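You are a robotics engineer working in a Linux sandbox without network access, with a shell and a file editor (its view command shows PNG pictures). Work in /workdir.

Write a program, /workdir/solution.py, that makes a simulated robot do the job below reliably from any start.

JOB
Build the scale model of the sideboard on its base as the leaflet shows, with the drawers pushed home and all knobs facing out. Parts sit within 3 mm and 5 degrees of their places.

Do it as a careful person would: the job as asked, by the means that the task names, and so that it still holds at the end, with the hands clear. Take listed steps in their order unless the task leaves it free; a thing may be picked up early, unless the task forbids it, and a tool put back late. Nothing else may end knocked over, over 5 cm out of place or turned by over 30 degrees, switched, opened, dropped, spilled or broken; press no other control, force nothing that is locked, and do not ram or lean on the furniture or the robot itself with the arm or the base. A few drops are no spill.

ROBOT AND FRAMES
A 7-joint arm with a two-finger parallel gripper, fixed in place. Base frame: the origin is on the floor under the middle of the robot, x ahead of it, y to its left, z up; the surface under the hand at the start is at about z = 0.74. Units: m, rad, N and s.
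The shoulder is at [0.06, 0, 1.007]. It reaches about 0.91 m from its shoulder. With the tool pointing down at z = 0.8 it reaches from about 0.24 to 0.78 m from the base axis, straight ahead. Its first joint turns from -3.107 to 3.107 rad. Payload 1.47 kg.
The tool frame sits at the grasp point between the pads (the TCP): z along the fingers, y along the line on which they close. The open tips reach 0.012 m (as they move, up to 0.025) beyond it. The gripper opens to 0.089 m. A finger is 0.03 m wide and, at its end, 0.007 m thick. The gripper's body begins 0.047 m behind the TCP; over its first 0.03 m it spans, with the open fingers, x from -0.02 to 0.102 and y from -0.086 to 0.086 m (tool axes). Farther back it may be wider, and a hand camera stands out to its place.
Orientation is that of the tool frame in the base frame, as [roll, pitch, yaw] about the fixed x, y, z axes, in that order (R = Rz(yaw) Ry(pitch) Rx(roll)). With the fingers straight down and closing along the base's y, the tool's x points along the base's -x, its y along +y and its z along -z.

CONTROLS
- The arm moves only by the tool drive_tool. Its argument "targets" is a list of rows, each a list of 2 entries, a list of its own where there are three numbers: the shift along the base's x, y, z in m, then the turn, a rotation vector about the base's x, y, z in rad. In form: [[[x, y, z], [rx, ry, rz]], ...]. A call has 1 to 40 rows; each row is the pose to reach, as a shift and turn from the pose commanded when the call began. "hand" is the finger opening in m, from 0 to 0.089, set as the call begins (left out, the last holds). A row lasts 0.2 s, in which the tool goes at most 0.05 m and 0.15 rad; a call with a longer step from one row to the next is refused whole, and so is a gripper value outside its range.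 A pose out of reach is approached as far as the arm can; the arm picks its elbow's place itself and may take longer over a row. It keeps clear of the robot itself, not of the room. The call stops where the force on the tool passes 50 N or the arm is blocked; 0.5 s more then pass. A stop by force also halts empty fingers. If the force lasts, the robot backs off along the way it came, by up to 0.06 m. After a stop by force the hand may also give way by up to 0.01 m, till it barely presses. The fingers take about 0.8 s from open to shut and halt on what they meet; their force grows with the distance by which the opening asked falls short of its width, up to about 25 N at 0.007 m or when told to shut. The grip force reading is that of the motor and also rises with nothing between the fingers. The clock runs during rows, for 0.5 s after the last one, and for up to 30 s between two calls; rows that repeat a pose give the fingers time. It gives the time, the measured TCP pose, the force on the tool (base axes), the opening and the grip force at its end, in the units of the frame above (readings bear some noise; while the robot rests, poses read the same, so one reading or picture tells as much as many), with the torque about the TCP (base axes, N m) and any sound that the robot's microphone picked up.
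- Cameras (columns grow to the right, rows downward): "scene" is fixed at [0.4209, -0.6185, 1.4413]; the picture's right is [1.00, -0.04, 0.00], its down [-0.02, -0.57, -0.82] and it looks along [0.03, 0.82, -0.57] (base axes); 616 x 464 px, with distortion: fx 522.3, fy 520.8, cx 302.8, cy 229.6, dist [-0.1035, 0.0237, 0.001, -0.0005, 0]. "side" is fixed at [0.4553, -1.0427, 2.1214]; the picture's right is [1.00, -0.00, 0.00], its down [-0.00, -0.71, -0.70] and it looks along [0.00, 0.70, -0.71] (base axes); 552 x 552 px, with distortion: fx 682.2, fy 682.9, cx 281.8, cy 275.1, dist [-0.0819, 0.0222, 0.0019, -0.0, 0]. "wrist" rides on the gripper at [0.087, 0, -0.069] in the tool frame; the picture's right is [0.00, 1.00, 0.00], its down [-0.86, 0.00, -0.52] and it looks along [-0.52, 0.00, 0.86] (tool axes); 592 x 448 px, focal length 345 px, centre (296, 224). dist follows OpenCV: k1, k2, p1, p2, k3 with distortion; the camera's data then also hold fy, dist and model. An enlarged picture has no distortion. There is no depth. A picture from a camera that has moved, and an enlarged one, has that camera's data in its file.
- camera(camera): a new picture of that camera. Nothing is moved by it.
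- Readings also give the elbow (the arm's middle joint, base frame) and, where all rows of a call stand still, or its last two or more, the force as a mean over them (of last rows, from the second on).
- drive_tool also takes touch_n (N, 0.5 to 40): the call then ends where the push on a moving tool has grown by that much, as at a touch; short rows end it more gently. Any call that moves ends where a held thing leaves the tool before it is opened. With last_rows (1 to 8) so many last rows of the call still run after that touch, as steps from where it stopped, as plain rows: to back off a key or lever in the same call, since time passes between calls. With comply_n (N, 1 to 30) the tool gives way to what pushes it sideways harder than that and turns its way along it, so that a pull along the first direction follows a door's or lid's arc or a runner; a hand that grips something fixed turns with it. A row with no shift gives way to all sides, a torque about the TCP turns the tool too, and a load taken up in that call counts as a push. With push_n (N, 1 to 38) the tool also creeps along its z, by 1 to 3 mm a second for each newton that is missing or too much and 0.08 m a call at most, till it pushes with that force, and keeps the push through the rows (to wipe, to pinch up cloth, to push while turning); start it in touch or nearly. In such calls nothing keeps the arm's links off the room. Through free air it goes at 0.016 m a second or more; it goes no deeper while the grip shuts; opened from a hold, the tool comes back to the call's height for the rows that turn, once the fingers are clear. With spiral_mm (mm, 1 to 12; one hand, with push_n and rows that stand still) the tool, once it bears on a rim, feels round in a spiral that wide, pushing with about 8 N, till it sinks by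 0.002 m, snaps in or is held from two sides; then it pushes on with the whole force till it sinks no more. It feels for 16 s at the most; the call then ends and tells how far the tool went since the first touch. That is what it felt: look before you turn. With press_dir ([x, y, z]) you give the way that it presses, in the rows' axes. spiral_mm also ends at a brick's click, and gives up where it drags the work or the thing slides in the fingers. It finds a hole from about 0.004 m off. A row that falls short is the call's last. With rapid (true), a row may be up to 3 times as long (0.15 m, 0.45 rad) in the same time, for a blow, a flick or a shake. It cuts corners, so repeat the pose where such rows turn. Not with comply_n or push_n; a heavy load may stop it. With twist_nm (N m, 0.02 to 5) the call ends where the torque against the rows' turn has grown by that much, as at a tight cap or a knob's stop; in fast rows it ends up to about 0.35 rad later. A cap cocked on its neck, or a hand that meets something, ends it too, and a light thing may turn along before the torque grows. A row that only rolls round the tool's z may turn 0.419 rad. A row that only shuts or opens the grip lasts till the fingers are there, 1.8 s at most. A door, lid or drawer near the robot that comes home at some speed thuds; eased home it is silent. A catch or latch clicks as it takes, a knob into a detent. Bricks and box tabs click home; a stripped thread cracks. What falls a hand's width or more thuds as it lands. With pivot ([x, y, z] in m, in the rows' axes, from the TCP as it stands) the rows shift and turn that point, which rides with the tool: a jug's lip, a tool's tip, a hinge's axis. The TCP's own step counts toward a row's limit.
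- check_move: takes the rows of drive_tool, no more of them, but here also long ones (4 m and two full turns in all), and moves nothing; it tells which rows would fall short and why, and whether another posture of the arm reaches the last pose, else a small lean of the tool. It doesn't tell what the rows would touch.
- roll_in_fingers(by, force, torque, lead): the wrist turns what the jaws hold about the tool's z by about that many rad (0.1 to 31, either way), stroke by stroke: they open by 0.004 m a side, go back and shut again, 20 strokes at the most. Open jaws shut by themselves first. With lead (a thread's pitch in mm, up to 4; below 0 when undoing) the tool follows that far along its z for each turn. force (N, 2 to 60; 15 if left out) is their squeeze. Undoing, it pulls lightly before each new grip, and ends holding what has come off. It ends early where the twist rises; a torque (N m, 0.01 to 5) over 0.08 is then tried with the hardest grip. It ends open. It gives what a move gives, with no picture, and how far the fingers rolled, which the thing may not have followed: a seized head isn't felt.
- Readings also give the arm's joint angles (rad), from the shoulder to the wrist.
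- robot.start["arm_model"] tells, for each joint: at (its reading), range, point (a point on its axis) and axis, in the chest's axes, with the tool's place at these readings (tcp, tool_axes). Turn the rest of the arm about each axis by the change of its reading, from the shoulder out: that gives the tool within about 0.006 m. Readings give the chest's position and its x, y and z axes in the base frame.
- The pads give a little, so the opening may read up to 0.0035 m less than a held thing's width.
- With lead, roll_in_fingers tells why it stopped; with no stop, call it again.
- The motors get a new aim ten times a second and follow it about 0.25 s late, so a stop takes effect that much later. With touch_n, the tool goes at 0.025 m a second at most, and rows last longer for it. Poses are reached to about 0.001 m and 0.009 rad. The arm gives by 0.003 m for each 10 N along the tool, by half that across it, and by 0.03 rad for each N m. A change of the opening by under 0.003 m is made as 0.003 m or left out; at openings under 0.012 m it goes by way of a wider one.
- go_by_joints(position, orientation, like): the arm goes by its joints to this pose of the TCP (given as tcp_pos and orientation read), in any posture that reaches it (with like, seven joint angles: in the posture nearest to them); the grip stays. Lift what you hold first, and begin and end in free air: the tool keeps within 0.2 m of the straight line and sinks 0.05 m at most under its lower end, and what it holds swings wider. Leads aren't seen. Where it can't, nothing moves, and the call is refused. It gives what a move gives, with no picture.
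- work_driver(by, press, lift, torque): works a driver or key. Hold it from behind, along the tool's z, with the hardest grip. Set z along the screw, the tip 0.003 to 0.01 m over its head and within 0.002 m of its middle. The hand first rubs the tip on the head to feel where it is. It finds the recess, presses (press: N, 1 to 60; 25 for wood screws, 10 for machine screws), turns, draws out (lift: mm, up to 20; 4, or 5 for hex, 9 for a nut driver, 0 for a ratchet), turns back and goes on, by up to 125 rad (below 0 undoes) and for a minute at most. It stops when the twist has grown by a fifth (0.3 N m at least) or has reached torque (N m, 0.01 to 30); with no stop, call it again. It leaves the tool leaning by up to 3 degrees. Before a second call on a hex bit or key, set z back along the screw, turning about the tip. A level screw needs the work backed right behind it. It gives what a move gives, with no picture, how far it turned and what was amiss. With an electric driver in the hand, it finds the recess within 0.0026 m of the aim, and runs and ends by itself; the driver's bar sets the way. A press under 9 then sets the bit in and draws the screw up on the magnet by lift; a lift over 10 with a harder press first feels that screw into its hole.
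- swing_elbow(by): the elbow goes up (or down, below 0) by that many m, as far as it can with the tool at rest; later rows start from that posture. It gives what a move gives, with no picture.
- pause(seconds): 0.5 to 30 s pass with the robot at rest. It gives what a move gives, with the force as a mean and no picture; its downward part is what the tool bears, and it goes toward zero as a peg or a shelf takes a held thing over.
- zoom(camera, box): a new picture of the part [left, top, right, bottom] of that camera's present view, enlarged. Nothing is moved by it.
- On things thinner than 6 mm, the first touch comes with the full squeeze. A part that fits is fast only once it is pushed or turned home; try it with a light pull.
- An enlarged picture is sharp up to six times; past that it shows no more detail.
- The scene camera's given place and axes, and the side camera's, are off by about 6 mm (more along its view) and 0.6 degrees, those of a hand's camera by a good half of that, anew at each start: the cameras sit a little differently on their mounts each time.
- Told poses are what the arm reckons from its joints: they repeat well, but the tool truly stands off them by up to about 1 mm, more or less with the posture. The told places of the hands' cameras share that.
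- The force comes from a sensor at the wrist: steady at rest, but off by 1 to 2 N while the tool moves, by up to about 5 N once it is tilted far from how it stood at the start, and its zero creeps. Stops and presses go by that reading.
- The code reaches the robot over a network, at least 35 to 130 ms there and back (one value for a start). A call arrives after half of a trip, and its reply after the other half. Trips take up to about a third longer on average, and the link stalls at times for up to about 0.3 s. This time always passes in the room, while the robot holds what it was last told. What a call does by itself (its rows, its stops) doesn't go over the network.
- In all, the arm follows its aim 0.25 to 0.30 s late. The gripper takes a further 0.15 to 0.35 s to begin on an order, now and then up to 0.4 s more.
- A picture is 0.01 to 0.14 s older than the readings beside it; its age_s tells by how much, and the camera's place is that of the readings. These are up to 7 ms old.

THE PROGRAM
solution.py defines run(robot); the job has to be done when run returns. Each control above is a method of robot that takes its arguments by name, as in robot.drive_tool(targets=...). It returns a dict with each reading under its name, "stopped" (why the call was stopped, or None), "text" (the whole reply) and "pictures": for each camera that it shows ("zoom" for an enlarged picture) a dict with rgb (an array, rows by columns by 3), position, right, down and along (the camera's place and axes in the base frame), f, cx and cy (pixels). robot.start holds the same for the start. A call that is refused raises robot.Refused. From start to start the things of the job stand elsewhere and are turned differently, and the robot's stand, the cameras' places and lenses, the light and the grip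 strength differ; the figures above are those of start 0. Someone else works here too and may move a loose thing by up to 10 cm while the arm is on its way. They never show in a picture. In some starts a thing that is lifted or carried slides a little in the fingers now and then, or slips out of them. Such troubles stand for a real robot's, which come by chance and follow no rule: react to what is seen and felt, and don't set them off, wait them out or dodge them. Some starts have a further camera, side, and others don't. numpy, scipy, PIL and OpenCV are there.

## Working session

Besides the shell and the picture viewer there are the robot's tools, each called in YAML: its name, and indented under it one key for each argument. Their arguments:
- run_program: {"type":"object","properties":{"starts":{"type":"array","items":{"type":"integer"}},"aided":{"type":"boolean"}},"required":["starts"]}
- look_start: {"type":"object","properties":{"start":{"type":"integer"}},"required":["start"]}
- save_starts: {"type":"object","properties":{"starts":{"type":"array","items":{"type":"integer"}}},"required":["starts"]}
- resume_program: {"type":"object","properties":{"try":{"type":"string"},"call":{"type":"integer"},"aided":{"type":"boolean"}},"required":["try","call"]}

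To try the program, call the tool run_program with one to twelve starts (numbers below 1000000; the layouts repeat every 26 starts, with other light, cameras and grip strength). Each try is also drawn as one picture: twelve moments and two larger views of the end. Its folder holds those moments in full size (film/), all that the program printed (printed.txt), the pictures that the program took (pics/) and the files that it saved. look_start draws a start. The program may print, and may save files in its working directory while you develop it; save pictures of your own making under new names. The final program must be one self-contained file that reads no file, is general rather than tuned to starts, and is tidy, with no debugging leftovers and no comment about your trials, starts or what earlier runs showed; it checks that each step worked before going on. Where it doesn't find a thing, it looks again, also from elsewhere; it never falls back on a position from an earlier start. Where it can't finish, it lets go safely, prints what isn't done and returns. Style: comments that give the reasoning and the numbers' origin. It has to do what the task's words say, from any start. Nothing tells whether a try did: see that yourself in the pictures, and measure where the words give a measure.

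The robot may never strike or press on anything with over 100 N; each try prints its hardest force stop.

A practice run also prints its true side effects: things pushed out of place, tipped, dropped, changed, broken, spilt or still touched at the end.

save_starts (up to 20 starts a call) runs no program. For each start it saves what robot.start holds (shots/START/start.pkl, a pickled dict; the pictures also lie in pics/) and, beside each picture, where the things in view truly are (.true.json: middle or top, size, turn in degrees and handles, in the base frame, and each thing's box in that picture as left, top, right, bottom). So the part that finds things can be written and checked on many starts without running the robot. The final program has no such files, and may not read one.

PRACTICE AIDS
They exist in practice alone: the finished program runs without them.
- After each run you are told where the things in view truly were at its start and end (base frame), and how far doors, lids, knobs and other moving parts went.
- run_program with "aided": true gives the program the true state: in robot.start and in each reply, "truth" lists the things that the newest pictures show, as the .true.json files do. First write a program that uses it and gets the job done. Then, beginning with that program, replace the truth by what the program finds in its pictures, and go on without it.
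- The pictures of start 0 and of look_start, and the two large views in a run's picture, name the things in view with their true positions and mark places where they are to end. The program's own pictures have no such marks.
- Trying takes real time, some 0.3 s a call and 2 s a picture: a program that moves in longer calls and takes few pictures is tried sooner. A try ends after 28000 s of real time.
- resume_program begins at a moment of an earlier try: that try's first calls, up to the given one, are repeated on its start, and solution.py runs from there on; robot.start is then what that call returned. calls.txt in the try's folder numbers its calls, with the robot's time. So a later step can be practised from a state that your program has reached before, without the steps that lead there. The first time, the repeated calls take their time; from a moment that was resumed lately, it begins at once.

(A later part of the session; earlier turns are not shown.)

View /workdir/v/e1.png

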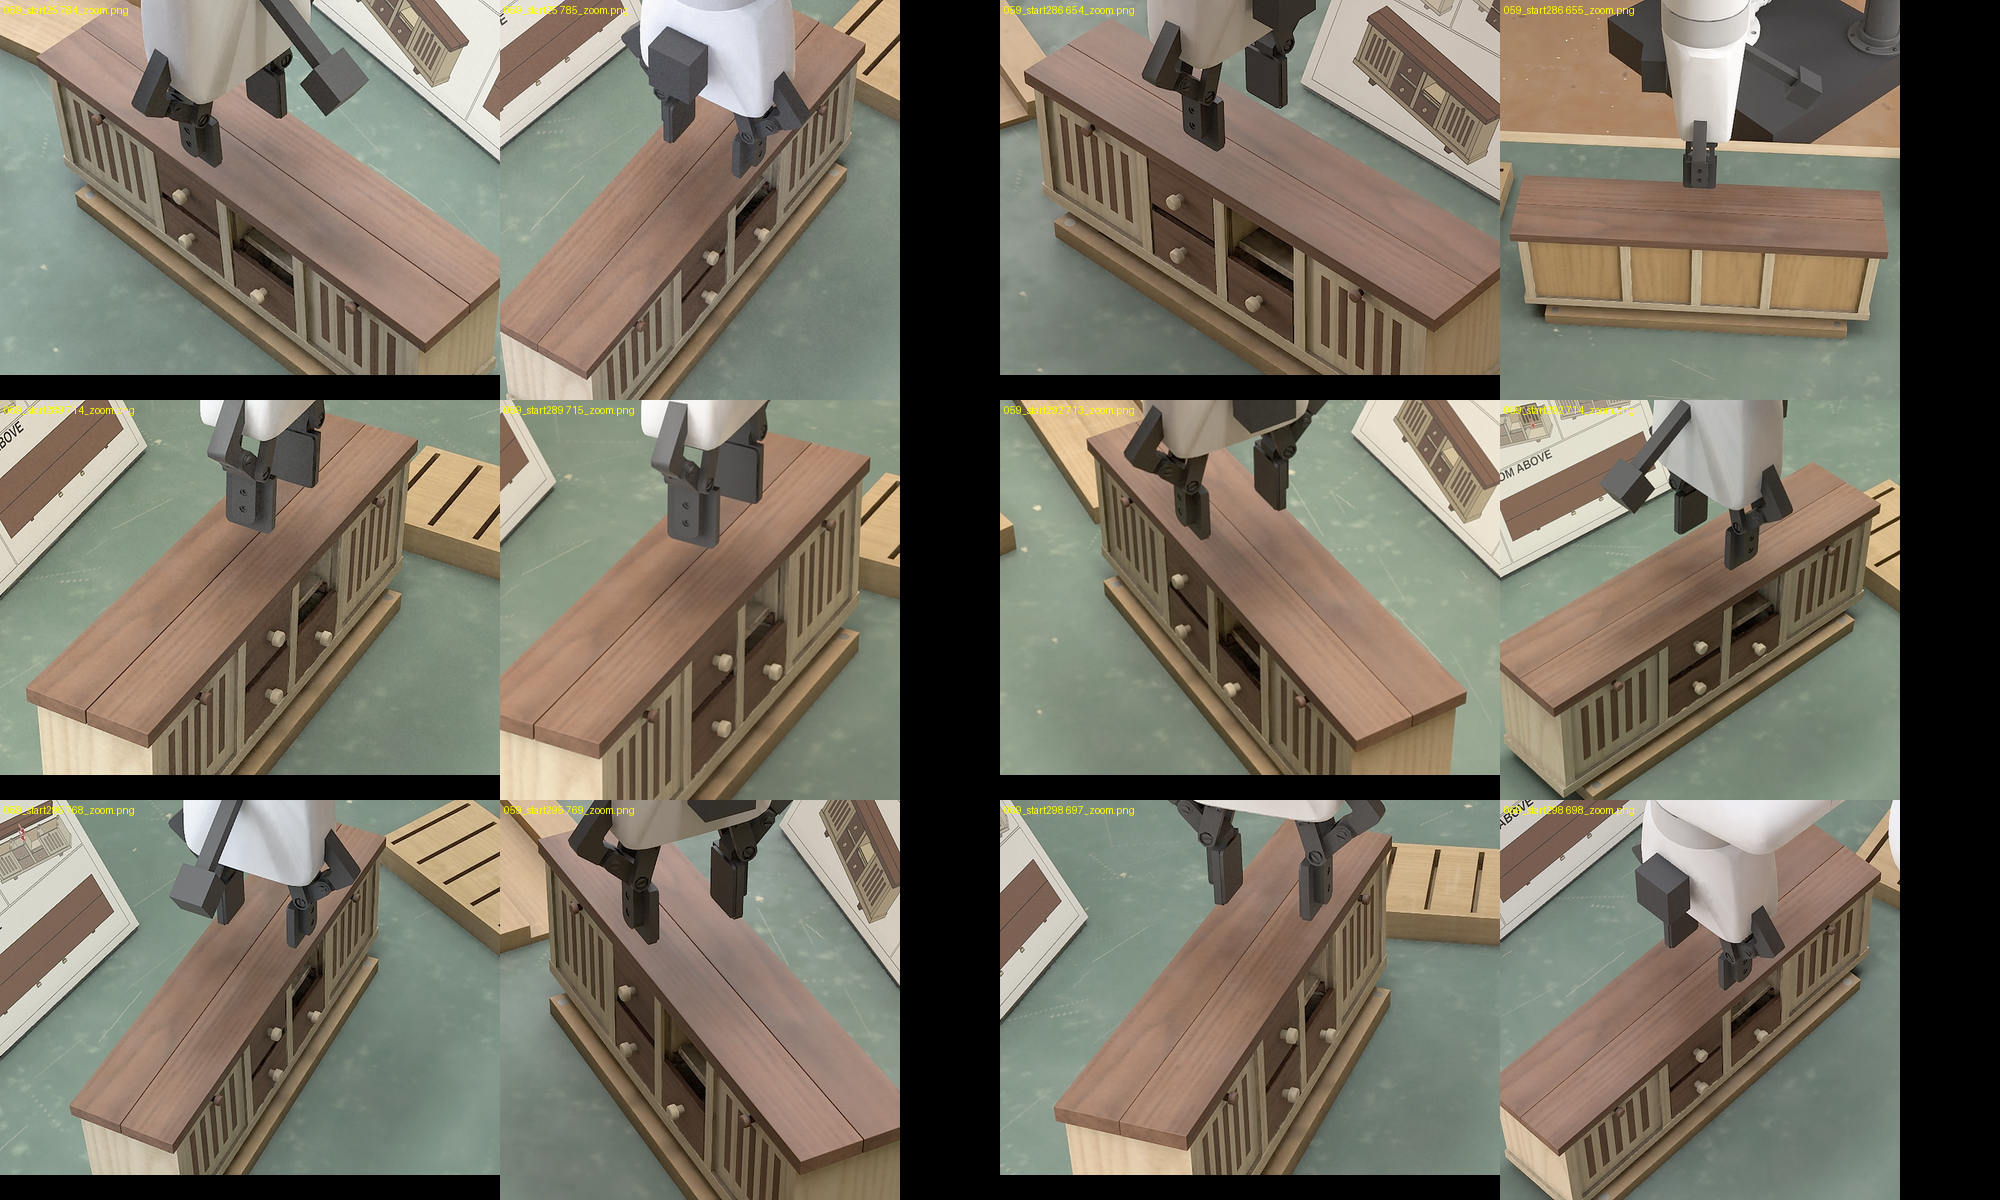

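View /workdir/v/e2.png

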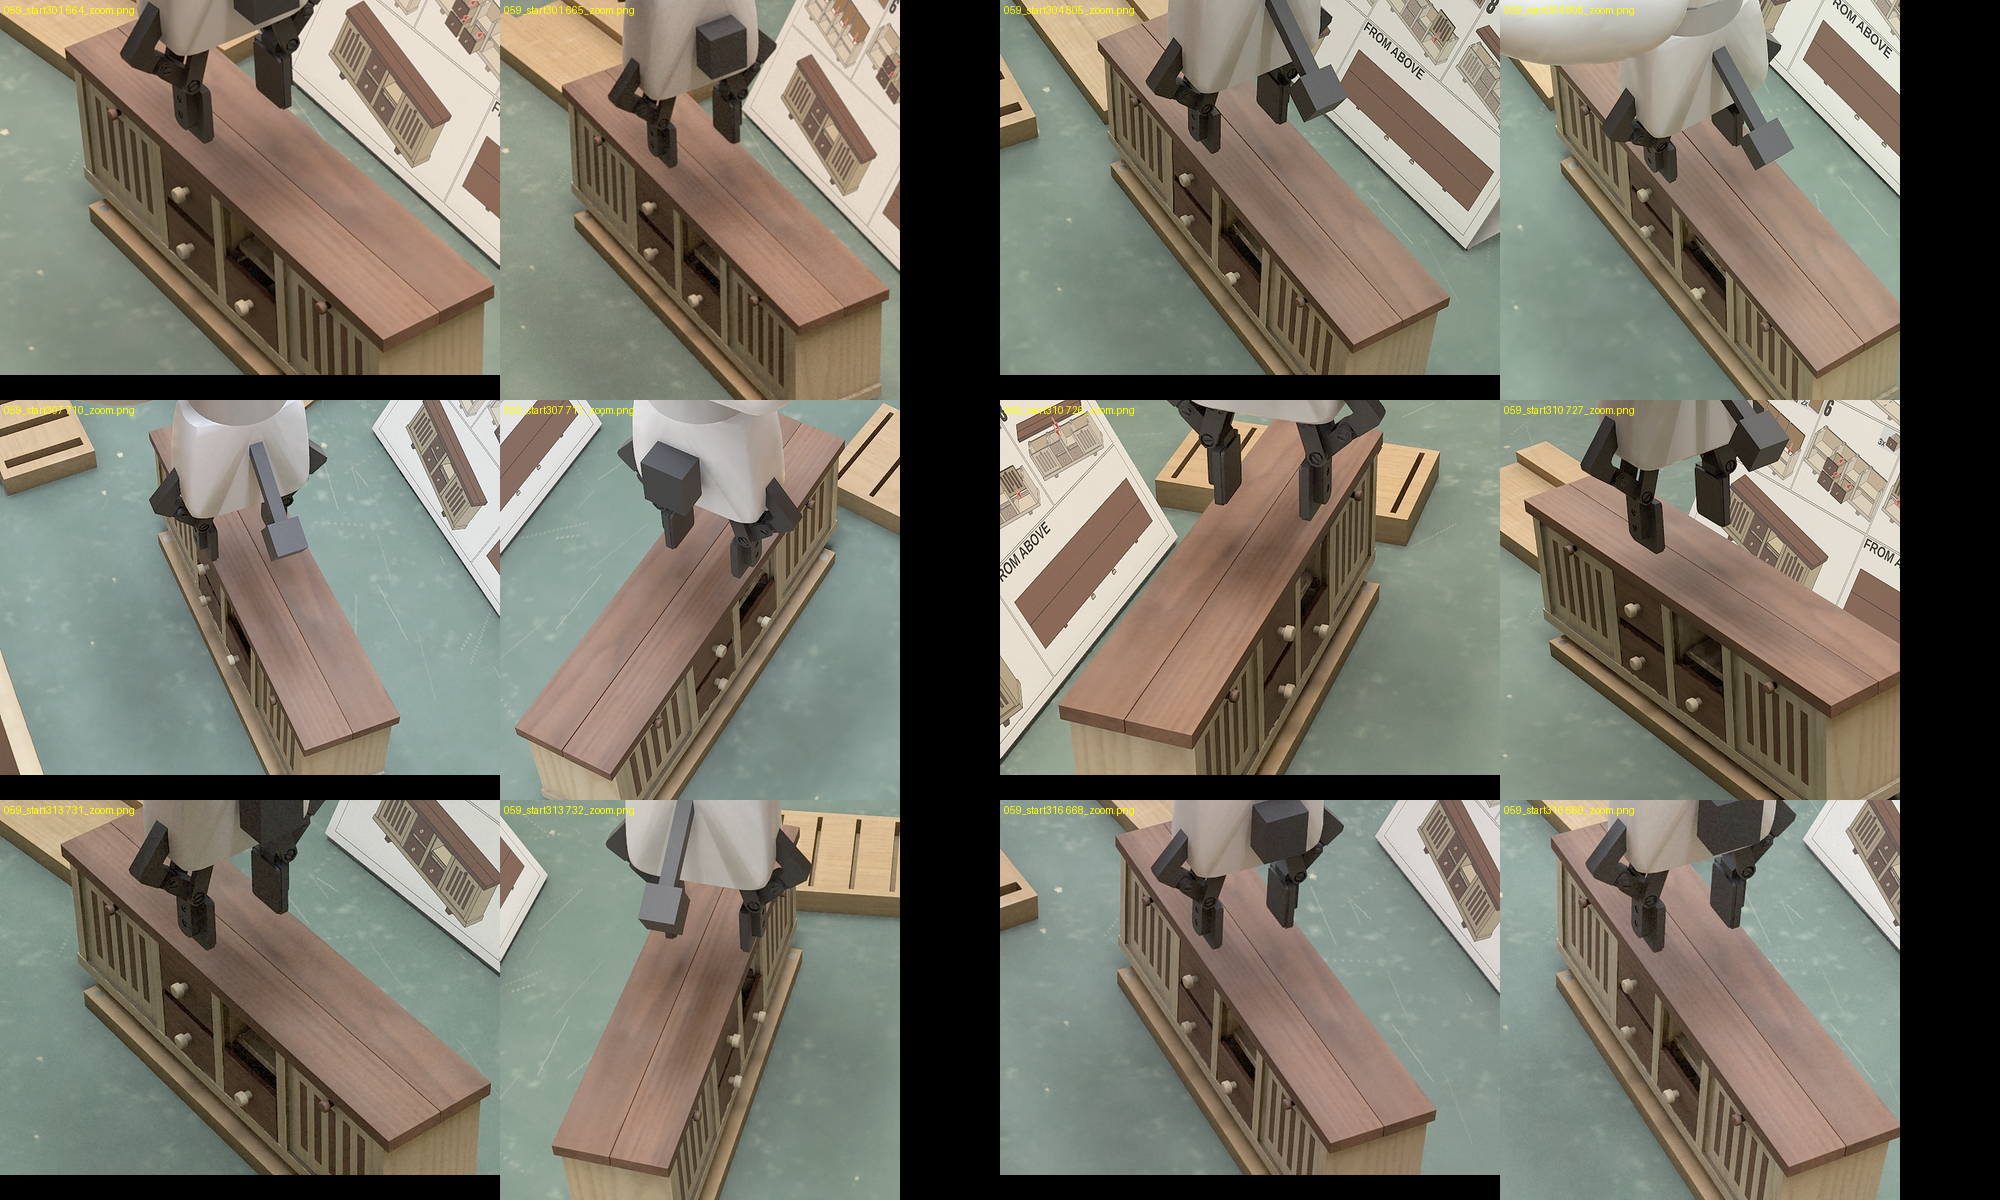

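```bash
cd /workdir && grep -n -i -E "trial|start [0-9]|run [0-9]|debug|todo|earlier run|truth|open\(|pickle|imwrite|\.save\(|time\.sleep" solution.py; grep -n "print(" solution.py; sed -n 1,32p solution.py
```

```text
2322:                print(f"Trying again: {trouble}.")
2344:                        print(f"Leaving this place for now: {trouble}.")
2362:        print(f"Stopped: {trouble}. Not in place: {', '.join(missing)}.")
2367:        print("The sideboard is built.")
"""Builds the scale model of the sideboard as its leaflet shows.

Every part is known as a set of boxes. A part is located by laying the edges of those boxes
over the edges in the hand camera's pictures: where it lies, again just before the fingers
close, in the hand over its place, and once more when it has been let go. The same boxes keep
the hand clear of everything on the bench. Parts go in by touch, and the depth that they reach
tells whether they are seated. The fixed cameras, once aligned with what the hand camera has
found, add views from the side.

The whole model is looked over after each step of the leaflet. A part that has slipped, fallen
or been moved is searched for, and is regripped on a rack or on the bench until it can go in.

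Lengths are in mm and poses are 4 x 4 matrices; metres appear only in the calls to the robot.
The model's frame stands on the middle of its base: x to the right as seen from the front,
y to the back, z up. The front is the side that faces the robot, as the leaflet does.
"""
import contextlib
import functools
import itertools

import cv2
import numpy as np
from scipy.spatial import cKDTree
from scipy.spatial.transform import Rotation

TABLE = 740.0
X, Y, Z = np.eye(3)


class Trouble(Exception):
    """A step did not work out; the message says which and how."""
```

run_program:
  starts: [1002,1005,1008,1011,1015,1016,1018,1019,1021,1022,1024,1025]

```text
start 1002: the program ran to its end; ended at 949 s after 649 calls; force stops 0; side effects: none; picture: runs/060_start1002/film.png
truly, at the start (base frame, m): model end middle [0.094, 0.476, 0.8], turned -36.0 degrees; model divider middle [0.057, 0.503, 0.8], turned -36.0 degrees; model divider middle [0.131, 0.449, 0.8], turned -36.0 degrees; model divider middle [0.206, 0.395, 0.8], turned -36.0 degrees; model end middle [0.169, 0.421, 0.8], turned 144.0 degrees; wide model shelf middle [0.162, 0.613, 0.761], turned -48.0 degrees; wide model backboard middle [0.613, 0.09, 0.793], turned -37.0 degrees; narrow model shelf middle [0.235, 0.532, 0.761], turned -48.0 degrees; narrow model backboard middle [0.567, 0.029, 0.793], turned -37.0 degrees; narrow model shelf middle [0.306, 0.596, 0.761], turned -48.0 degrees; narrow model backboard middle [0.59, 0.059, 0.793], turned -37.0 degrees; wide model shelf middle [0.233, 0.677, 0.761], turned -48.0 degrees; wide model backboard middle [0.636, 0.12, 0.793], turned -37.0 degrees; model drawer middle [0.723, -0.145, 0.76], turned -176.0 degrees; model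 drawer middle [0.752, -0.016, 0.76], turned -37.0 degrees; model drawer middle [0.754, 0.142, 0.76], turned 120.0 degrees
truly, at the end (base frame, m): model end middle [0.328, 0.43, 0.817], turned -45.0 degrees; model divider middle [0.5, 0.257, 0.817], turned -45.0 degrees; model divider middle [0.449, 0.308, 0.817], turned -45.0 degrees; model divider middle [0.399, 0.359, 0.817], turned -45.0 degrees; model end middle [0.571, 0.186, 0.817], turned 135.0 degrees; wide model shelf middle [0.363, 0.395, 0.817], turned -45.0 degrees; wide model backboard middle [0.387, 0.42, 0.817], turned -45.0 degrees; narrow model shelf middle [0.424, 0.334, 0.817], turned -45.0 degrees; narrow model backboard middle [0.449, 0.358, 0.817], turned -45.0 degrees; narrow model shelf middle [0.475, 0.283, 0.817], turned -45.0 degrees; narrow model backboard middle [0.5, 0.307, 0.817], turned -45.0 degrees; wide model shelf middle [0.536, 0.221, 0.817], turned -45.0 degrees; wide model backboard middle [0.561, 0.246, 0.817], turned -45.0 degrees; model drawer middle [0.418, 0.328, 0.792], turned -45.0 degrees; model drawer middle [0.468, 0.277, 0.792], turned -45.0 degrees; model drawer middle [0.418, 0.328, 0.84], turned -45.0 degrees
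The sideboard is built.

start 1005: the program ran to its end; ended at 930 s after 441 calls; force stops 0; side effects: none; picture: runs/060_start1005/film.png
truly, at the start (base frame, m): model end middle [0.028, 0.549, 0.8], turned -56.0 degrees; model divider middle [0.003, 0.587, 0.8], turned -56.0 degrees; model divider middle [0.054, 0.511, 0.8], turned -56.0 degrees; model divider middle [0.106, 0.434, 0.8], turned -56.0 degrees; model end middle [0.08, 0.472, 0.8], turned 124.0 degrees; wide model shelf middle [0.201, 0.667, 0.761], turned -26.0 degrees; wide model backboard middle [0.619, 0.095, 0.793], turned -58.0 degrees; narrow model shelf middle [0.298, 0.618, 0.761], turned -26.0 degrees; narrow model backboard middle [0.555, 0.054, 0.793], turned -58.0 degrees; narrow model shelf middle [0.341, 0.704, 0.761], turned -26.0 degrees; narrow model backboard middle [0.587, 0.074, 0.793], turned -58.0 degrees; wide model shelf middle [0.243, 0.753, 0.761], turned -26.0 degrees; wide model backboard middle [0.651, 0.115, 0.793], turned -58.0 degrees; model drawer middle [0.694, -0.09, 0.76], turned -66.0 degrees; model drawer middle [0.747, 0.162, 0.76], turned 36.0 degrees; model drawer middle [0.839, 0.059, 0.76], turned 55.0 degrees
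truly, at the end (base frame, m): model end middle [0.292, 0.465, 0.817], turned -45.0 degrees; model divider middle [0.363, 0.394, 0.817], turned -45.0 degrees; model divider middle [0.414, 0.343, 0.817], turned -45.0 degrees; model divider middle [0.464, 0.292, 0.817], turned -45.0 degrees; model end middle [0.535, 0.221, 0.817], turned 135.0 degrees; wide model shelf middle [0.327, 0.43, 0.817], turned -45.0 degrees; wide model backboard middle [0.619, 0.095, 0.793], turned -58.0 degrees; narrow model shelf middle [0.389, 0.369, 0.817], turned -45.0 degrees; narrow model backboard middle [0.555, 0.054, 0.793], turned -58.0 degrees; narrow model shelf middle [0.439, 0.317, 0.817], turned -45.0 degrees; narrow model backboard middle [0.587, 0.074, 0.793], turned -58.0 degrees; wide model shelf middle [0.253, 0.775, 0.756], turned -26.0 degrees; wide model backboard middle [0.651, 0.115, 0.793], turned -58.0 degrees; model drawer middle [0.694, -0.09, 0.76], turned -66.0 degrees; model drawer middle [0.747, 0.162, 0.76], turned 36.0 degrees; model drawer middle [0.839, 0.059, 0.76], turned 55.0 degrees
Trying again: the part slipped out of the fingers.
Trying again: no wide shelf can be taken so that it goes in its place.
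Trying again: no wide shelf can be taken so that it goes in its place.
Leaving this place for now: no wide shelf can be taken so that it goes in its place.
Trying again: no wide shelf can be taken so that it goes in its place.
Trying again: no wide shelf can be taken so that it goes in its place.
Leaving this place for now: no wide shelf can be taken so that it goes in its place.
Trying again: no wide shelf can be taken so that it goes in its place.
Trying again: no wide shelf can be taken so that it goes in its place.
Leaving this place for now: no wide shelf can be taken so that it goes in its place.
Stopped: step 4 of the leaflet cannot be finished. Not in place: wide shelf, wide backboard, wide backboard, narrow backboard, narrow backboard, drawer, drawer, drawer, door, door, top plank, top plank.

start 1008: the program ran to its end; ended at 1014 s after 692 calls; force stops 0; side effects: none; picture: runs/060_start1008/film.png
truly, at the start (base frame, m): model end middle [0.116, 0.532, 0.8], turned -55.0 degrees; model divider middle [0.09, 0.57, 0.8], turned -55.0 degrees; model divider middle [0.142, 0.494, 0.8], turned -55.0 degrees; model divider middle [0.195, 0.418, 0.8], turned -55.0 degrees; model end middle [0.169, 0.456, 0.8], turned 125.0 degrees; wide model shelf middle [0.233, 0.701, 0.761], turned -74.0 degrees; wide model backboard middle [0.667, 0.126, 0.793], turned -47.0 degrees; narrow model shelf middle [0.264, 0.596, 0.761], turned -74.0 degrees; narrow model backboard middle [0.611, 0.074, 0.793], turned -47.0 degrees; narrow model shelf middle [0.356, 0.623, 0.761], turned -74.0 degrees; narrow model backboard middle [0.639, 0.1, 0.793], turned -47.0 degrees; wide model shelf middle [0.325, 0.728, 0.761], turned -74.0 degrees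; wide model backboard middle [0.695, 0.152, 0.793], turned -47.0 degrees; model drawer middle [0.76, -0.022, 0.76], turned 65.0 degrees; model drawer middle [0.824, 0.241, 0.76], turned 84.0 degrees; model drawer middle [0.879, 0.111, 0.76], turned -64.0 degrees
truly, at the end (base frame, m): model end middle [0.363, 0.465, 0.817], turned -45.0 degrees; model divider middle [0.434, 0.394, 0.817], turned -45.0 degrees; model divider middle [0.485, 0.343, 0.817], turned -45.0 degrees; model divider middle [0.536, 0.292, 0.817], turned -45.0 degrees; model end middle [0.607, 0.222, 0.817], turned 135.0 degrees; wide model shelf middle [0.398, 0.43, 0.817], turned -45.0 degrees; wide model backboard middle [0.596, 0.281, 0.817], turned 135.0 degrees; narrow model shelf middle [0.46, 0.369, 0.817], turned -45.0 degrees; narrow model backboard middle [0.535, 0.342, 0.817], turned 135.0 degrees; narrow model shelf middle [0.511, 0.318, 0.817], turned -45.0 degrees; narrow model backboard middle [0.484, 0.394, 0.817], turned 135.0 degrees; wide model shelf middle [0.572, 0.256, 0.817], turned -45.0 degrees; wide model backboard middle [0.422, 0.455, 0.817], turned 135.0 degrees; model drawer middle [0.454, 0.363, 0.792], turned -45.0 degrees; model drawer middle [0.504, 0.312, 0.792], turned -45.0 degrees; model drawer middle [0.454, 0.363, 0.84], turned -45.0 degrees
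The sideboard is built.

start 1011: the program ran to its end; ended at 910 s after 451 calls; force stops 0; side effects: none; picture: runs/060_start1011/film.png
truly, at the start (base frame, m): model end middle [0.066, 0.609, 0.8], turned -39.0 degrees; model divider middle [0.031, 0.638, 0.8], turned -39.0 degrees; model divider middle [0.102, 0.58, 0.8], turned -39.0 degrees; model divider middle [0.174, 0.523, 0.8], turned -39.0 degrees; model end middle [0.139, 0.551, 0.8], turned 141.0 degrees; wide model shelf middle [0.182, 0.726, 0.761], turned -51.0 degrees; wide model backboard middle [0.649, 0.261, 0.793], turned -45.0 degrees; narrow model shelf middle [0.251, 0.641, 0.761], turned -51.0 degrees; narrow model backboard middle [0.596, 0.207, 0.793], turned -45.0 degrees; narrow model shelf middle [0.325, 0.701, 0.761], turned -51.0 degrees; narrow model backboard middle [0.622, 0.234, 0.793], turned -45.0 degrees; wide model shelf middle [0.257, 0.786, 0.761], turned -51.0 degrees; wide model backboard middle [0.676, 0.288, 0.793], turned -45.0 degrees; model drawer middle [0.694, 0.079, 0.76], turned -49.0 degrees; model drawer middle [0.744, 0.172, 0.76], turned 47.0 degrees; model drawer middle [0.777, 0.317, 0.76], turned 72.0 degrees
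truly, at the end (base frame, m): model end middle [0.328, 0.571, 0.817], turned -45.0 degrees; model divider middle [0.5, 0.398, 0.817], turned -45.0 degrees; model divider middle [0.449, 0.449, 0.817], turned -45.0 degrees; model divider middle [0.398, 0.5, 0.817], turned -45.0 degrees; model end middle [0.57, 0.327, 0.817], turned 135.0 degrees; wide model shelf middle [0.362, 0.537, 0.817], turned 135.0 degrees; wide model backboard middle [0.649, 0.261, 0.793], turned -45.0 degrees; narrow model shelf middle [0.423, 0.475, 0.817], turned -45.0 degrees; narrow model backboard middle [0.596, 0.207, 0.793], turned -45.0 degrees; narrow model shelf middle [0.475, 0.424, 0.817], turned -45.0 degrees; narrow model backboard middle [0.622, 0.234, 0.793], turned -45.0 degrees; wide model shelf middle [0.218, 0.752, 0.756], turned -45.0 degrees; wide model backboard middle [0.676, 0.288, 0.793], turned -45.0 degrees; model drawer middle [0.694, 0.079, 0.76], turned -49.0 degrees; model drawer middle [0.744, 0.172, 0.76], turned 47.0 degrees; model drawer middle [0.777, 0.317, 0.76], turned 72.0 degrees
Trying again: the part slipped out of the fingers.
Trying again: no wide shelf can be taken so that it goes in its place.
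Trying again: no wide shelf can be taken so that it goes in its place.
Leaving this place for now: no wide shelf can be taken so that it goes in its place.
Trying again: no wide shelf can be taken so that it goes in its place.
Trying again: no wide shelf can be taken so that it goes in its place.
Leaving this place for now: no wide shelf can be taken so that it goes in its place.
Trying again: no wide shelf can be taken so that it goes in its place.
Trying again: no wide shelf can be taken so that it goes in its place.
Leaving this place for now: no wide shelf can be taken so that it goes in its place.
Stopped: step 4 of the leaflet cannot be finished. Not in place: wide shelf, wide backboard, wide backboard, narrow backboard, narrow backboard, drawer, drawer, drawer, door, door, top plank, top plank.

start 1015: the program ran to its end; ended at 1023 s after 676 calls; force stops 0; side effects: none; picture: runs/060_start1015/film.png
truly, at the start (base frame, m): model end middle [0.015, 0.581, 0.8], turned -41.0 degrees; model divider middle [-0.02, 0.611, 0.8], turned -41.0 degrees; model divider middle [0.05, 0.55, 0.8], turned -41.0 degrees; model divider middle [0.119, 0.49, 0.8], turned -41.0 degrees; model end middle [0.085, 0.52, 0.8], turned 139.0 degrees; wide model shelf middle [0.156, 0.706, 0.761], turned -39.0 degrees; wide model backboard middle [0.637, 0.251, 0.793], turned -37.0 degrees; narrow model shelf middle [0.241, 0.638, 0.761], turned -39.0 degrees; narrow model backboard middle [0.591, 0.19, 0.793], turned -37.0 degrees; narrow model shelf middle [0.301, 0.713, 0.761], turned -39.0 degrees; narrow model backboard middle [0.614, 0.22, 0.793], turned -37.0 degrees; wide model shelf middle [0.216, 0.781, 0.761], turned -39.0 degrees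; wide model backboard middle [0.659, 0.281, 0.793], turned -37.0 degrees; model drawer middle [0.684, 0.084, 0.76], turned 51.0 degrees; model drawer middle [0.74, 0.34, 0.76], turned -37.0 degrees; model drawer middle [0.844, 0.137, 0.76], turned -44.0 degrees
truly, at the end (base frame, m): model end middle [0.292, 0.536, 0.817], turned -45.0 degrees; model divider middle [0.465, 0.363, 0.817], turned 135.0 degrees; model divider middle [0.414, 0.414, 0.817], turned -45.0 degrees; model divider middle [0.363, 0.465, 0.817], turned -45.0 degrees; model end middle [0.536, 0.292, 0.817], turned 135.0 degrees; wide model shelf middle [0.327, 0.501, 0.817], turned -45.0 degrees; wide model backboard middle [0.352, 0.526, 0.817], turned -45.0 degrees; narrow model shelf middle [0.389, 0.44, 0.817], turned -45.0 degrees; narrow model backboard middle [0.413, 0.465, 0.817], turned -45.0 degrees; narrow model shelf middle [0.44, 0.389, 0.817], turned -45.0 degrees; narrow model backboard middle [0.464, 0.414, 0.817], turned -45.0 degrees; wide model shelf middle [0.501, 0.327, 0.817], turned -45.0 degrees; wide model backboard middle [0.526, 0.352, 0.817], turned -45.0 degrees; model drawer middle [0.383, 0.434, 0.792], turned -45.0 degrees; model drawer middle [0.433, 0.383, 0.792], turned -45.0 degrees; model drawer middle [0.383, 0.434, 0.84], turned -45.0 degrees
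Trying again: the part slipped out of the fingers.
The sideboard is built.

start 1016: the program ran to its end; ended at 1084 s after 669 calls; force stops 0; side effects: none; picture: runs/060_start1016/film.png
truly, at the start (base frame, m): model end middle [0.07, 0.483, 0.8], turned -36.0 degrees; model divider middle [0.034, 0.51, 0.8], turned -36.0 degrees; model divider middle [0.108, 0.456, 0.8], turned -36.0 degrees; model divider middle [0.182, 0.401, 0.8], turned -36.0 degrees; model end middle [0.145, 0.428, 0.8], turned 144.0 degrees; wide model shelf middle [0.21, 0.569, 0.761], turned -36.0 degrees; wide model backboard middle [0.655, 0.113, 0.793], turned -45.0 degrees; narrow model shelf middle [0.298, 0.505, 0.761], turned -36.0 degrees; narrow model backboard middle [0.602, 0.06, 0.793], turned -45.0 degrees; narrow model shelf middle [0.355, 0.582, 0.761], turned -36.0 degrees; narrow model backboard middle [0.628, 0.087, 0.793], turned -45.0 degrees; wide model shelf middle [0.267, 0.647, 0.761], turned -36.0 degrees; wide model backboard middle [0.682, 0.14, 0.793], turned -45.0 degrees; model drawer middle [0.642, -0.103, 0.76], turned 52.0 degrees; model drawer middle [0.763, 0.189, 0.76], turned -164.0 degrees; model drawer middle [0.766, -0.031, 0.76], turned -100.0 degrees
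truly, at the end (base frame, m): model end middle [0.328, 0.43, 0.817], turned -45.0 degrees; model divider middle [0.5, 0.257, 0.817], turned -45.0 degrees; model divider middle [0.45, 0.308, 0.817], turned -45.0 degrees; model divider middle [0.399, 0.359, 0.817], turned -45.0 degrees; model end middle [0.571, 0.186, 0.817], turned 135.0 degrees; wide model shelf middle [0.363, 0.395, 0.817], turned -45.0 degrees; wide model backboard middle [0.387, 0.42, 0.817], turned -45.0 degrees; narrow model shelf middle [0.475, 0.282, 0.817], turned 135.0 degrees; narrow model backboard middle [0.449, 0.358, 0.817], turned -45.0 degrees; narrow model shelf middle [0.425, 0.333, 0.817], turned -45.0 degrees; narrow model backboard middle [0.5, 0.307, 0.817], turned -46.0 degrees; wide model shelf middle [0.537, 0.221, 0.817], turned -45.0 degrees; wide model backboard middle [0.561, 0.245, 0.817], turned -45.0 degrees; model drawer middle [0.418, 0.328, 0.792], turned -45.0 degrees; model drawer middle [0.418, 0.328, 0.84], turned -45.0 degrees; model drawer middle [0.469, 0.276, 0.792], turned -45.0 degrees
Trying again: the drawer is not where it was.
The sideboard is built.

start 1018: the program ran to its end; ended at 932 s after 625 calls; force stops 0; side effects: none; picture: runs/060_start1018/film.png
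truly, at the start (base frame, m): model end middle [0.127, 0.43, 0.8], turned -40.0 degrees; model divider middle [0.092, 0.459, 0.8], turned -40.0 degrees; model divider middle [0.163, 0.4, 0.8], turned -40.0 degrees; model divider middle [0.233, 0.341, 0.8], turned -40.0 degrees; model end middle [0.198, 0.37, 0.8], turned 140.0 degrees; wide model shelf middle [0.263, 0.561, 0.761], turned -38.0 degrees; wide model backboard middle [0.723, 0.036, 0.793], turned -42.0 degrees; narrow model shelf middle [0.349, 0.494, 0.761], turned -38.0 degrees; narrow model backboard middle [0.672, -0.021, 0.793], turned -42.0 degrees; narrow model shelf middle [0.408, 0.57, 0.761], turned -38.0 degrees; narrow model backboard middle [0.698, 0.007, 0.793], turned -42.0 degrees; wide model shelf middle [0.323, 0.637, 0.761], turned -38.0 degrees; wide model backboard middle [0.748, 0.064, 0.793], turned -42.0 degrees; model drawer middle [0.845, -0.051, 0.76], turned 55.0 degrees; model drawer middle [0.713, -0.213, 0.76], turned -38.0 degrees; model drawer middle [0.755, 0.207, 0.76], turned 167.0 degrees
truly, at the end (base frame, m): model end middle [0.398, 0.359, 0.817], turned -45.0 degrees; model divider middle [0.571, 0.186, 0.817], turned -45.0 degrees; model divider middle [0.52, 0.237, 0.817], turned -45.0 degrees; model divider middle [0.469, 0.288, 0.817], turned -45.0 degrees; model end middle [0.642, 0.116, 0.817], turned 135.0 degrees; wide model shelf middle [0.434, 0.324, 0.817], turned -45.0 degrees; wide model backboard middle [0.458, 0.349, 0.817], turned -45.0 degrees; narrow model shelf middle [0.495, 0.263, 0.817], turned -45.0 degrees; narrow model backboard middle [0.519, 0.288, 0.817], turned -45.0 degrees; narrow model shelf middle [0.546, 0.212, 0.817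], turned -45.0 degrees; narrow model backboard middle [0.57, 0.237, 0.817], turned -45.0 degrees; wide model shelf middle [0.607, 0.15, 0.817], turned -45.0 degrees; wide model backboard middle [0.632, 0.175, 0.817], turned -45.0 degrees; model drawer middle [0.489, 0.257, 0.84], turned -45.0 degrees; model drawer middle [0.489, 0.257, 0.792], turned -45.0 degrees; model drawer middle [0.54, 0.206, 0.792], turned -45.0 degrees
The sideboard is built.

start 1019: the program ran to its end; ended at 971 s after 621 calls; force stops 0; side effects: none; picture: runs/060_start1019/film.png
truly, at the start (base frame, m): model end middle [0.352, 0.428, 0.8], turned -82.0 degrees; model divider middle [0.346, 0.473, 0.8], turned -82.0 degrees; model divider middle [0.359, 0.382, 0.8], turned -82.0 degrees; model divider middle [0.371, 0.291, 0.8], turned -82.0 degrees; model end middle [0.365, 0.336, 0.8], turned 98.0 degrees; wide model shelf middle [0.48, 0.398, 0.761], turned -93.0 degrees; wide model backboard middle [0.425, -0.283, 0.793], turned -79.0 degrees; narrow model shelf middle [0.475, 0.29, 0.761], turned -93.0 degrees; narrow model backboard middle [0.351, -0.298, 0.793], turned -79.0 degrees; narrow model shelf middle [0.571, 0.285, 0.761], turned -93.0 degrees; narrow model backboard middle [0.388, -0.291, 0.793], turned -79.0 degrees; wide model shelf middle [0.575, 0.394, 0.761], turned -93.0 degrees; wide model backboard middle [0.463, -0.276, 0.793], turned -79.0 degrees; model drawer middle [0.53, -0.424, 0.76], turned -94.0 degrees; model drawer middle [0.694, -0.338, 0.76], turned 175.0 degrees; model drawer middle [0.324, -0.47, 0.76], turned 15.0 degrees
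truly, at the end (base frame, m): model end middle [0.486, -0.172, 0.817], turned 90.0 degrees; model divider middle [0.486, -0.072, 0.817], turned 90.0 degrees; model divider middle [0.486, 0.0, 0.817], turned -90.0 degrees; model divider middle [0.486, 0.072, 0.817], turned -90.0 degrees; model end middle [0.485, 0.172, 0.817], turned -90.0 degrees; wide model shelf middle [0.486, 0.123, 0.817], turned -90.0 degrees; wide model backboard middle [0.52, 0.123, 0.817], turned -90.0 degrees; narrow model shelf middle [0.486, 0.036, 0.817], turned -90.0 degrees; narrow model backboard middle [0.521, 0.036, 0.817], turned -90.0 degrees; narrow model shelf middle [0.486, -0.036, 0.817], turned -90.0 degrees; narrow model backboard middle [0.521, -0.036, 0.817], turned -90.0 degrees; wide model shelf middle [0.486, -0.123, 0.817], turned -90.0 degrees; wide model backboard middle [0.521, -0.123, 0.817], turned -90.0 degrees; model drawer middle [0.477, -0.036, 0.792], turned -90.0 degrees; model drawer middle [0.478, 0.036, 0.792], turned -90.0 degrees; model drawer middle [0.477, 0.037, 0.84], turned -90.0 degrees
The sideboard is built.

start 1021: the program ran to its end; ended at 1027 s after 674 calls; force stops 0; side effects: none; picture: runs/060_start1021/film.png
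truly, at the start (base frame, m): model end middle [0.121, 0.438, 0.8], turned -50.0 degrees; model divider middle [0.092, 0.473, 0.8], turned -50.0 degrees; model divider middle [0.151, 0.402, 0.8], turned -50.0 degrees; model divider middle [0.21, 0.332, 0.8], turned -50.0 degrees; model end middle [0.181, 0.367, 0.8], turned 130.0 degrees; wide model shelf middle [0.268, 0.524, 0.761], turned -22.0 degrees; wide model backboard middle [0.712, 0.015, 0.793], turned -41.0 degrees; narrow model shelf middle [0.369, 0.484, 0.761], turned -22.0 degrees; narrow model backboard middle [0.663, -0.042, 0.793], turned -41.0 degrees; narrow model shelf middle [0.405, 0.572, 0.761], turned -22.0 degrees; narrow model backboard middle [0.687, -0.013, 0.793], turned -41.0 degrees; wide model shelf middle [0.304, 0.613, 0.761], turned -22.0 degrees; wide model backboard middle [0.737, 0.044, 0.793], turned -41.0 degrees; model drawer middle [0.744, -0.22, 0.76], turned -116.0 degrees; model drawer middle [0.824, -0.09, 0.76], turned -50.0 degrees; model drawer middle [0.879, 0.041, 0.76], turned 85.0 degrees
truly, at the end (base frame, m): model end middle [0.399, 0.359, 0.817], turned -45.0 degrees; model divider middle [0.469, 0.288, 0.817], turned -45.0 degrees; model divider middle [0.52, 0.237, 0.817], turned -45.0 degrees; model divider middle [0.571, 0.186, 0.817], turned -45.0 degrees; model end middle [0.642, 0.115, 0.817], turned 135.0 degrees; wide model shelf middle [0.434, 0.324, 0.817], turned -45.0 degrees; wide model backboard middle [0.458, 0.349, 0.817], turned -45.0 degrees; narrow model shelf middle [0.495, 0.263, 0.817], turned -45.0 degrees; narrow model backboard middle [0.52, 0.287, 0.817], turned -45.0 degrees; narrow model shelf middle [0.546, 0.212,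 0.817], turned -45.0 degrees; narrow model backboard middle [0.571, 0.236, 0.817], turned -45.0 degrees; wide model shelf middle [0.607, 0.15, 0.817], turned -45.0 degrees; wide model backboard middle [0.632, 0.175, 0.817], turned -45.0 degrees; model drawer middle [0.489, 0.256, 0.792], turned -45.0 degrees; model drawer middle [0.54, 0.206, 0.792], turned -45.0 degrees; model drawer middle [0.489, 0.257, 0.84], turned -45.0 degrees
The sideboard is built.

start 1022: the program ran to its end; ended at 1050 s after 704 calls; force stops 0; side effects: none; picture: runs/060_start1022/film.png
truly, at the start (base frame, m): model end middle [0.089, 0.427, 0.8], turned -39.0 degrees; model divider middle [0.054, 0.455, 0.8], turned -39.0 degrees; model divider middle [0.126, 0.398, 0.8], turned -39.0 degrees; model divider middle [0.197, 0.34, 0.8], turned -39.0 degrees; model end middle [0.162, 0.369, 0.8], turned 141.0 degrees; wide model shelf middle [0.218, 0.552, 0.761], turned -17.0 degrees; wide model backboard middle [0.711, 0.104, 0.793], turned -50.0 degrees; narrow model shelf middle [0.322, 0.52, 0.761], turned -17.0 degrees; narrow model backboard middle [0.653, 0.055, 0.793], turned -50.0 degrees; narrow model shelf middle [0.349, 0.612, 0.761], turned -17.0 degrees; narrow model backboard middle [0.682, 0.079, 0.793], turned -50.0 degrees; wide model shelf middle [0.245, 0.644, 0.761], turned -17.0 degrees; wide model backboard middle [0.74, 0.129, 0.793], turned -50.0 degrees; model drawer middle [0.838, -0.148, 0.76], turned -49.0 degrees; model drawer middle [0.654, -0.128, 0.76], turned -53.0 degrees; model drawer middle [0.919, 0.13, 0.76], turned -98.0 degrees
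truly, at the end (base frame, m): model end middle [0.363, 0.394, 0.817], turned -45.0 degrees; model divider middle [0.536, 0.222, 0.817], turned -45.0 degrees; model divider middle [0.485, 0.273, 0.817], turned -45.0 degrees; model divider middle [0.434, 0.323, 0.817], turned -45.0 degrees; model end middle [0.606, 0.151, 0.817], turned 135.0 degrees; wide model shelf middle [0.398, 0.359, 0.817], turned -45.0 degrees; wide model backboard middle [0.596, 0.211, 0.817], turned 135.0 degrees; narrow model shelf middle [0.46, 0.298, 0.817], turned -45.0 degrees; narrow model backboard middle [0.535, 0.272, 0.817], turned 135.0 degrees; narrow model shelf middle [0.511, 0.247, 0.817], turned -45.0 degrees; narrow model backboard middle [0.484, 0.323, 0.817], turned 135.0 degrees; wide model shelf middle [0.572, 0.186, 0.817], turned -45.0 degrees; wide model backboard middle [0.422, 0.384, 0.817], turned 135.0 degrees; model drawer middle [0.504, 0.242, 0.792], turned -45.0 degrees; model drawer middle [0.454, 0.292, 0.792], turned -45.0 degrees; model drawer middle [0.453, 0.292, 0.84], turned -45.0 degrees
The sideboard is built.

start 1024: the program ran to its end; ended at 970 s after 650 calls; force stops 0; side effects: none; picture: runs/060_start1024/film.png
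truly, at the start (base frame, m): model end middle [0.043, 0.585, 0.8], turned -61.0 degrees; model divider middle [0.021, 0.625, 0.8], turned -61.0 degrees; model divider middle [0.065, 0.545, 0.8], turned -61.0 degrees; model divider middle [0.11, 0.464, 0.8], turned -61.0 degrees; model end middle [0.088, 0.504, 0.8], turned 119.0 degrees; wide model shelf middle [0.118, 0.705, 0.761], turned -41.0 degrees; wide model backboard middle [0.613, 0.155, 0.793], turned -56.0 degrees; narrow model shelf middle [0.2, 0.633, 0.761], turned -41.0 degrees; narrow model backboard middle [0.55, 0.112, 0.793], turned -56.0 degrees; narrow model shelf middle [0.263, 0.705, 0.761], turned -41.0 degrees; narrow model backboard middle [0.582, 0.133, 0.793], turned -56.0 degrees; wide model shelf middle [0.181, 0.777, 0.761], turned -41.0 degrees; wide model backboard middle [0.644, 0.176, 0.793], turned -56.0 degrees; model drawer middle [0.698, -0.002, 0.76], turned 132.0 degrees; model drawer middle [0.79, 0.084, 0.76], turned 44.0 degrees; model drawer middle [0.801, 0.342, 0.76], turned -92.0 degrees
truly, at the end (base frame, m): model end middle [0.292, 0.536, 0.817], turned -45.0 degrees; model divider middle [0.363, 0.465, 0.817], turned -45.0 degrees; model divider middle [0.414, 0.414, 0.817], turned -45.0 degrees; model divider middle [0.465, 0.363, 0.817], turned -45.0 degrees; model end middle [0.536, 0.292, 0.817], turned 135.0 degrees; wide model shelf middle [0.327, 0.501, 0.817], turned -45.0 degrees; wide model backboard middle [0.526, 0.352, 0.817], turned 135.0 degrees; narrow model shelf middle [0.389, 0.44, 0.817], turned -45.0 degrees; narrow model backboard middle [0.465, 0.413, 0.817], turned 135.0 degrees; narrow model shelf middle [0.439, 0.389, 0.817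], turned -45.0 degrees; narrow model backboard middle [0.413, 0.464, 0.817], turned 135.0 degrees; wide model shelf middle [0.501, 0.327, 0.817], turned -45.0 degrees; wide model backboard middle [0.352, 0.526, 0.817], turned 135.0 degrees; model drawer middle [0.383, 0.433, 0.792], turned -45.0 degrees; model drawer middle [0.433, 0.383, 0.792], turned -45.0 degrees; model drawer middle [0.383, 0.434, 0.84], turned -45.0 degrees
The sideboard is built.

start 1025: the program ran to its end; ended at 1361 s after 815 calls; force stops 0; side effects: none; picture: runs/060_start1025/film.png
truly, at the start (base frame, m): model end middle [0.351, 0.313, 0.8], turned -96.0 degrees; model divider middle [0.356, 0.359, 0.8], turned -96.0 degrees; model divider middle [0.346, 0.267, 0.8], turned -96.0 degrees; model divider middle [0.337, 0.176, 0.8], turned -96.0 degrees; model end middle [0.342, 0.221, 0.8], turned 84.0 degrees; wide model shelf middle [0.492, 0.306, 0.761], turned -84.0 degrees; wide model backboard middle [0.446, -0.392, 0.793], turned -100.0 degrees; narrow model shelf middle [0.503, 0.197, 0.761], turned -84.0 degrees; narrow model backboard middle [0.371, -0.379, 0.793], turned -100.0 degrees; narrow model shelf middle [0.599, 0.207, 0.761], turned -84.0 degrees; narrow model backboard middle [0.409, -0.385, 0.793], turned -100.0 degrees; wide model shelf middle [0.588, 0.315, 0.761], turned -84.0 degrees; wide model backboard middle [0.483, -0.399, 0.793], turned -100.0 degrees; model drawer middle [0.586, -0.625, 0.76], turned -90.0 degrees; model drawer middle [0.411, -0.53, 0.76], turned 103.0 degrees; model drawer middle [0.645, -0.507, 0.76], turned -78.0 degrees
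truly, at the end (base frame, m): model end middle [0.486, 0.072, 0.817], turned -90.0 degrees; model divider middle [0.486, -0.028, 0.817], turned -90.0 degrees; model divider middle [0.486, -0.1, 0.817], turned -90.0 degrees; model divider middle [0.486, -0.172, 0.817], turned 90.0 degrees; model end middle [0.486, -0.272, 0.817], turned 90.0 degrees; wide model shelf middle [0.486, 0.023, 0.817], turned -90.0 degrees; wide model backboard middle [0.52, -0.222, 0.817], turned 90.0 degrees; narrow model shelf middle [0.486, -0.064, 0.817], turned -90.0 degrees; narrow model backboard middle [0.521, -0.136, 0.817], turned 90.0 degrees; narrow model shelf middle [0.486, -0.136, 0.817], turned -90.0 degrees; narrow model backboard middle [0.521, -0.064, 0.817], turned 90.0 degrees; wide model shelf middle [0.486, -0.223, 0.817], turned -90.0 degrees; wide model backboard middle [0.52, 0.024, 0.817], turned 90.0 degrees; model drawer middle [0.477, -0.136, 0.792], turned -90.0 degrees; model drawer middle [0.478, -0.064, 0.792], turned -90.0 degrees; model drawer middle [0.478, -0.064, 0.84], turned -90.0 degrees
Trying again: the divider did not come along.
Trying again: the part slipped out of the fingers.
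Trying again: the part slipped out of the fingers.
The sideboard is built.
```

```bash
cd /workdir && cat dev/calls.py dev/m.py; head -5 runs/060_start1005/calls.txt | cut -c1-300; grep -n "left\|slip" runs/060_start1005/calls.txt | head | cut -c1-300; grep -n "left\|slip" runs/060_start1011/calls.txt | head | cut -c1-300
```

```text
import pickle,sys,numpy as np
R=pickle.load(open(f'/workdir/runs/{sys.argv[1]}/rec.pkl','rb'))
a,b=int(sys.argv[2]),int(sys.argv[3])
for n,name,k,rep in R['calls']:
    if a<=n<=b and name not in ('zoom','camera'):
        t=k.get('targets')
        print(n,name,{x:y for x,y in k.items() if x!='targets'},len(t) if t else '',np.round(1000*np.array(t[-1][0]),1) if t else '','->',np.round(1000*np.array(rep['tcp_pos']),1),'F',np.round(rep['contact_force'],1),'w %.1f g %.1f'%(1000*rep['gripper_width'],rep['grip_force']),(rep.get('stopped') or '')[:50])
import sys,glob,cv2,numpy as np,os
run,a,b=sys.argv[1],int(sys.argv[2]),int(sys.argv[3])
fs=[f for f in sorted(glob.glob(f'runs/{run}/pics/*.png')) if a<=int(os.path.basename(f).split('_')[0])<=b]
w=int(sys.argv[4]) if len(sys.argv)>4 else 400; n=1600//w
ims=[]
for f in fs[:n*4]:
    im=cv2.resize(cv2.imread(f),(w,w*3//4),interpolation=cv2.INTER_AREA); cv2.putText(im,os.path.basename(f)[:-4],(4,16),0,0.55,(0,255,255),2); ims.append(im)
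while len(ims)%n: ims.append(ims[0]*0)
cv2.imwrite('v/a.png',np.vstack([np.hstack(ims[k:k+n]) for k in range(0,len(ims),n)]))
1 1.3 s drive_tool
2 4.2 s go_by_joints
3 7.7 s drive_tool
4 7.8 s camera
5 10.6 s drive_tool
```

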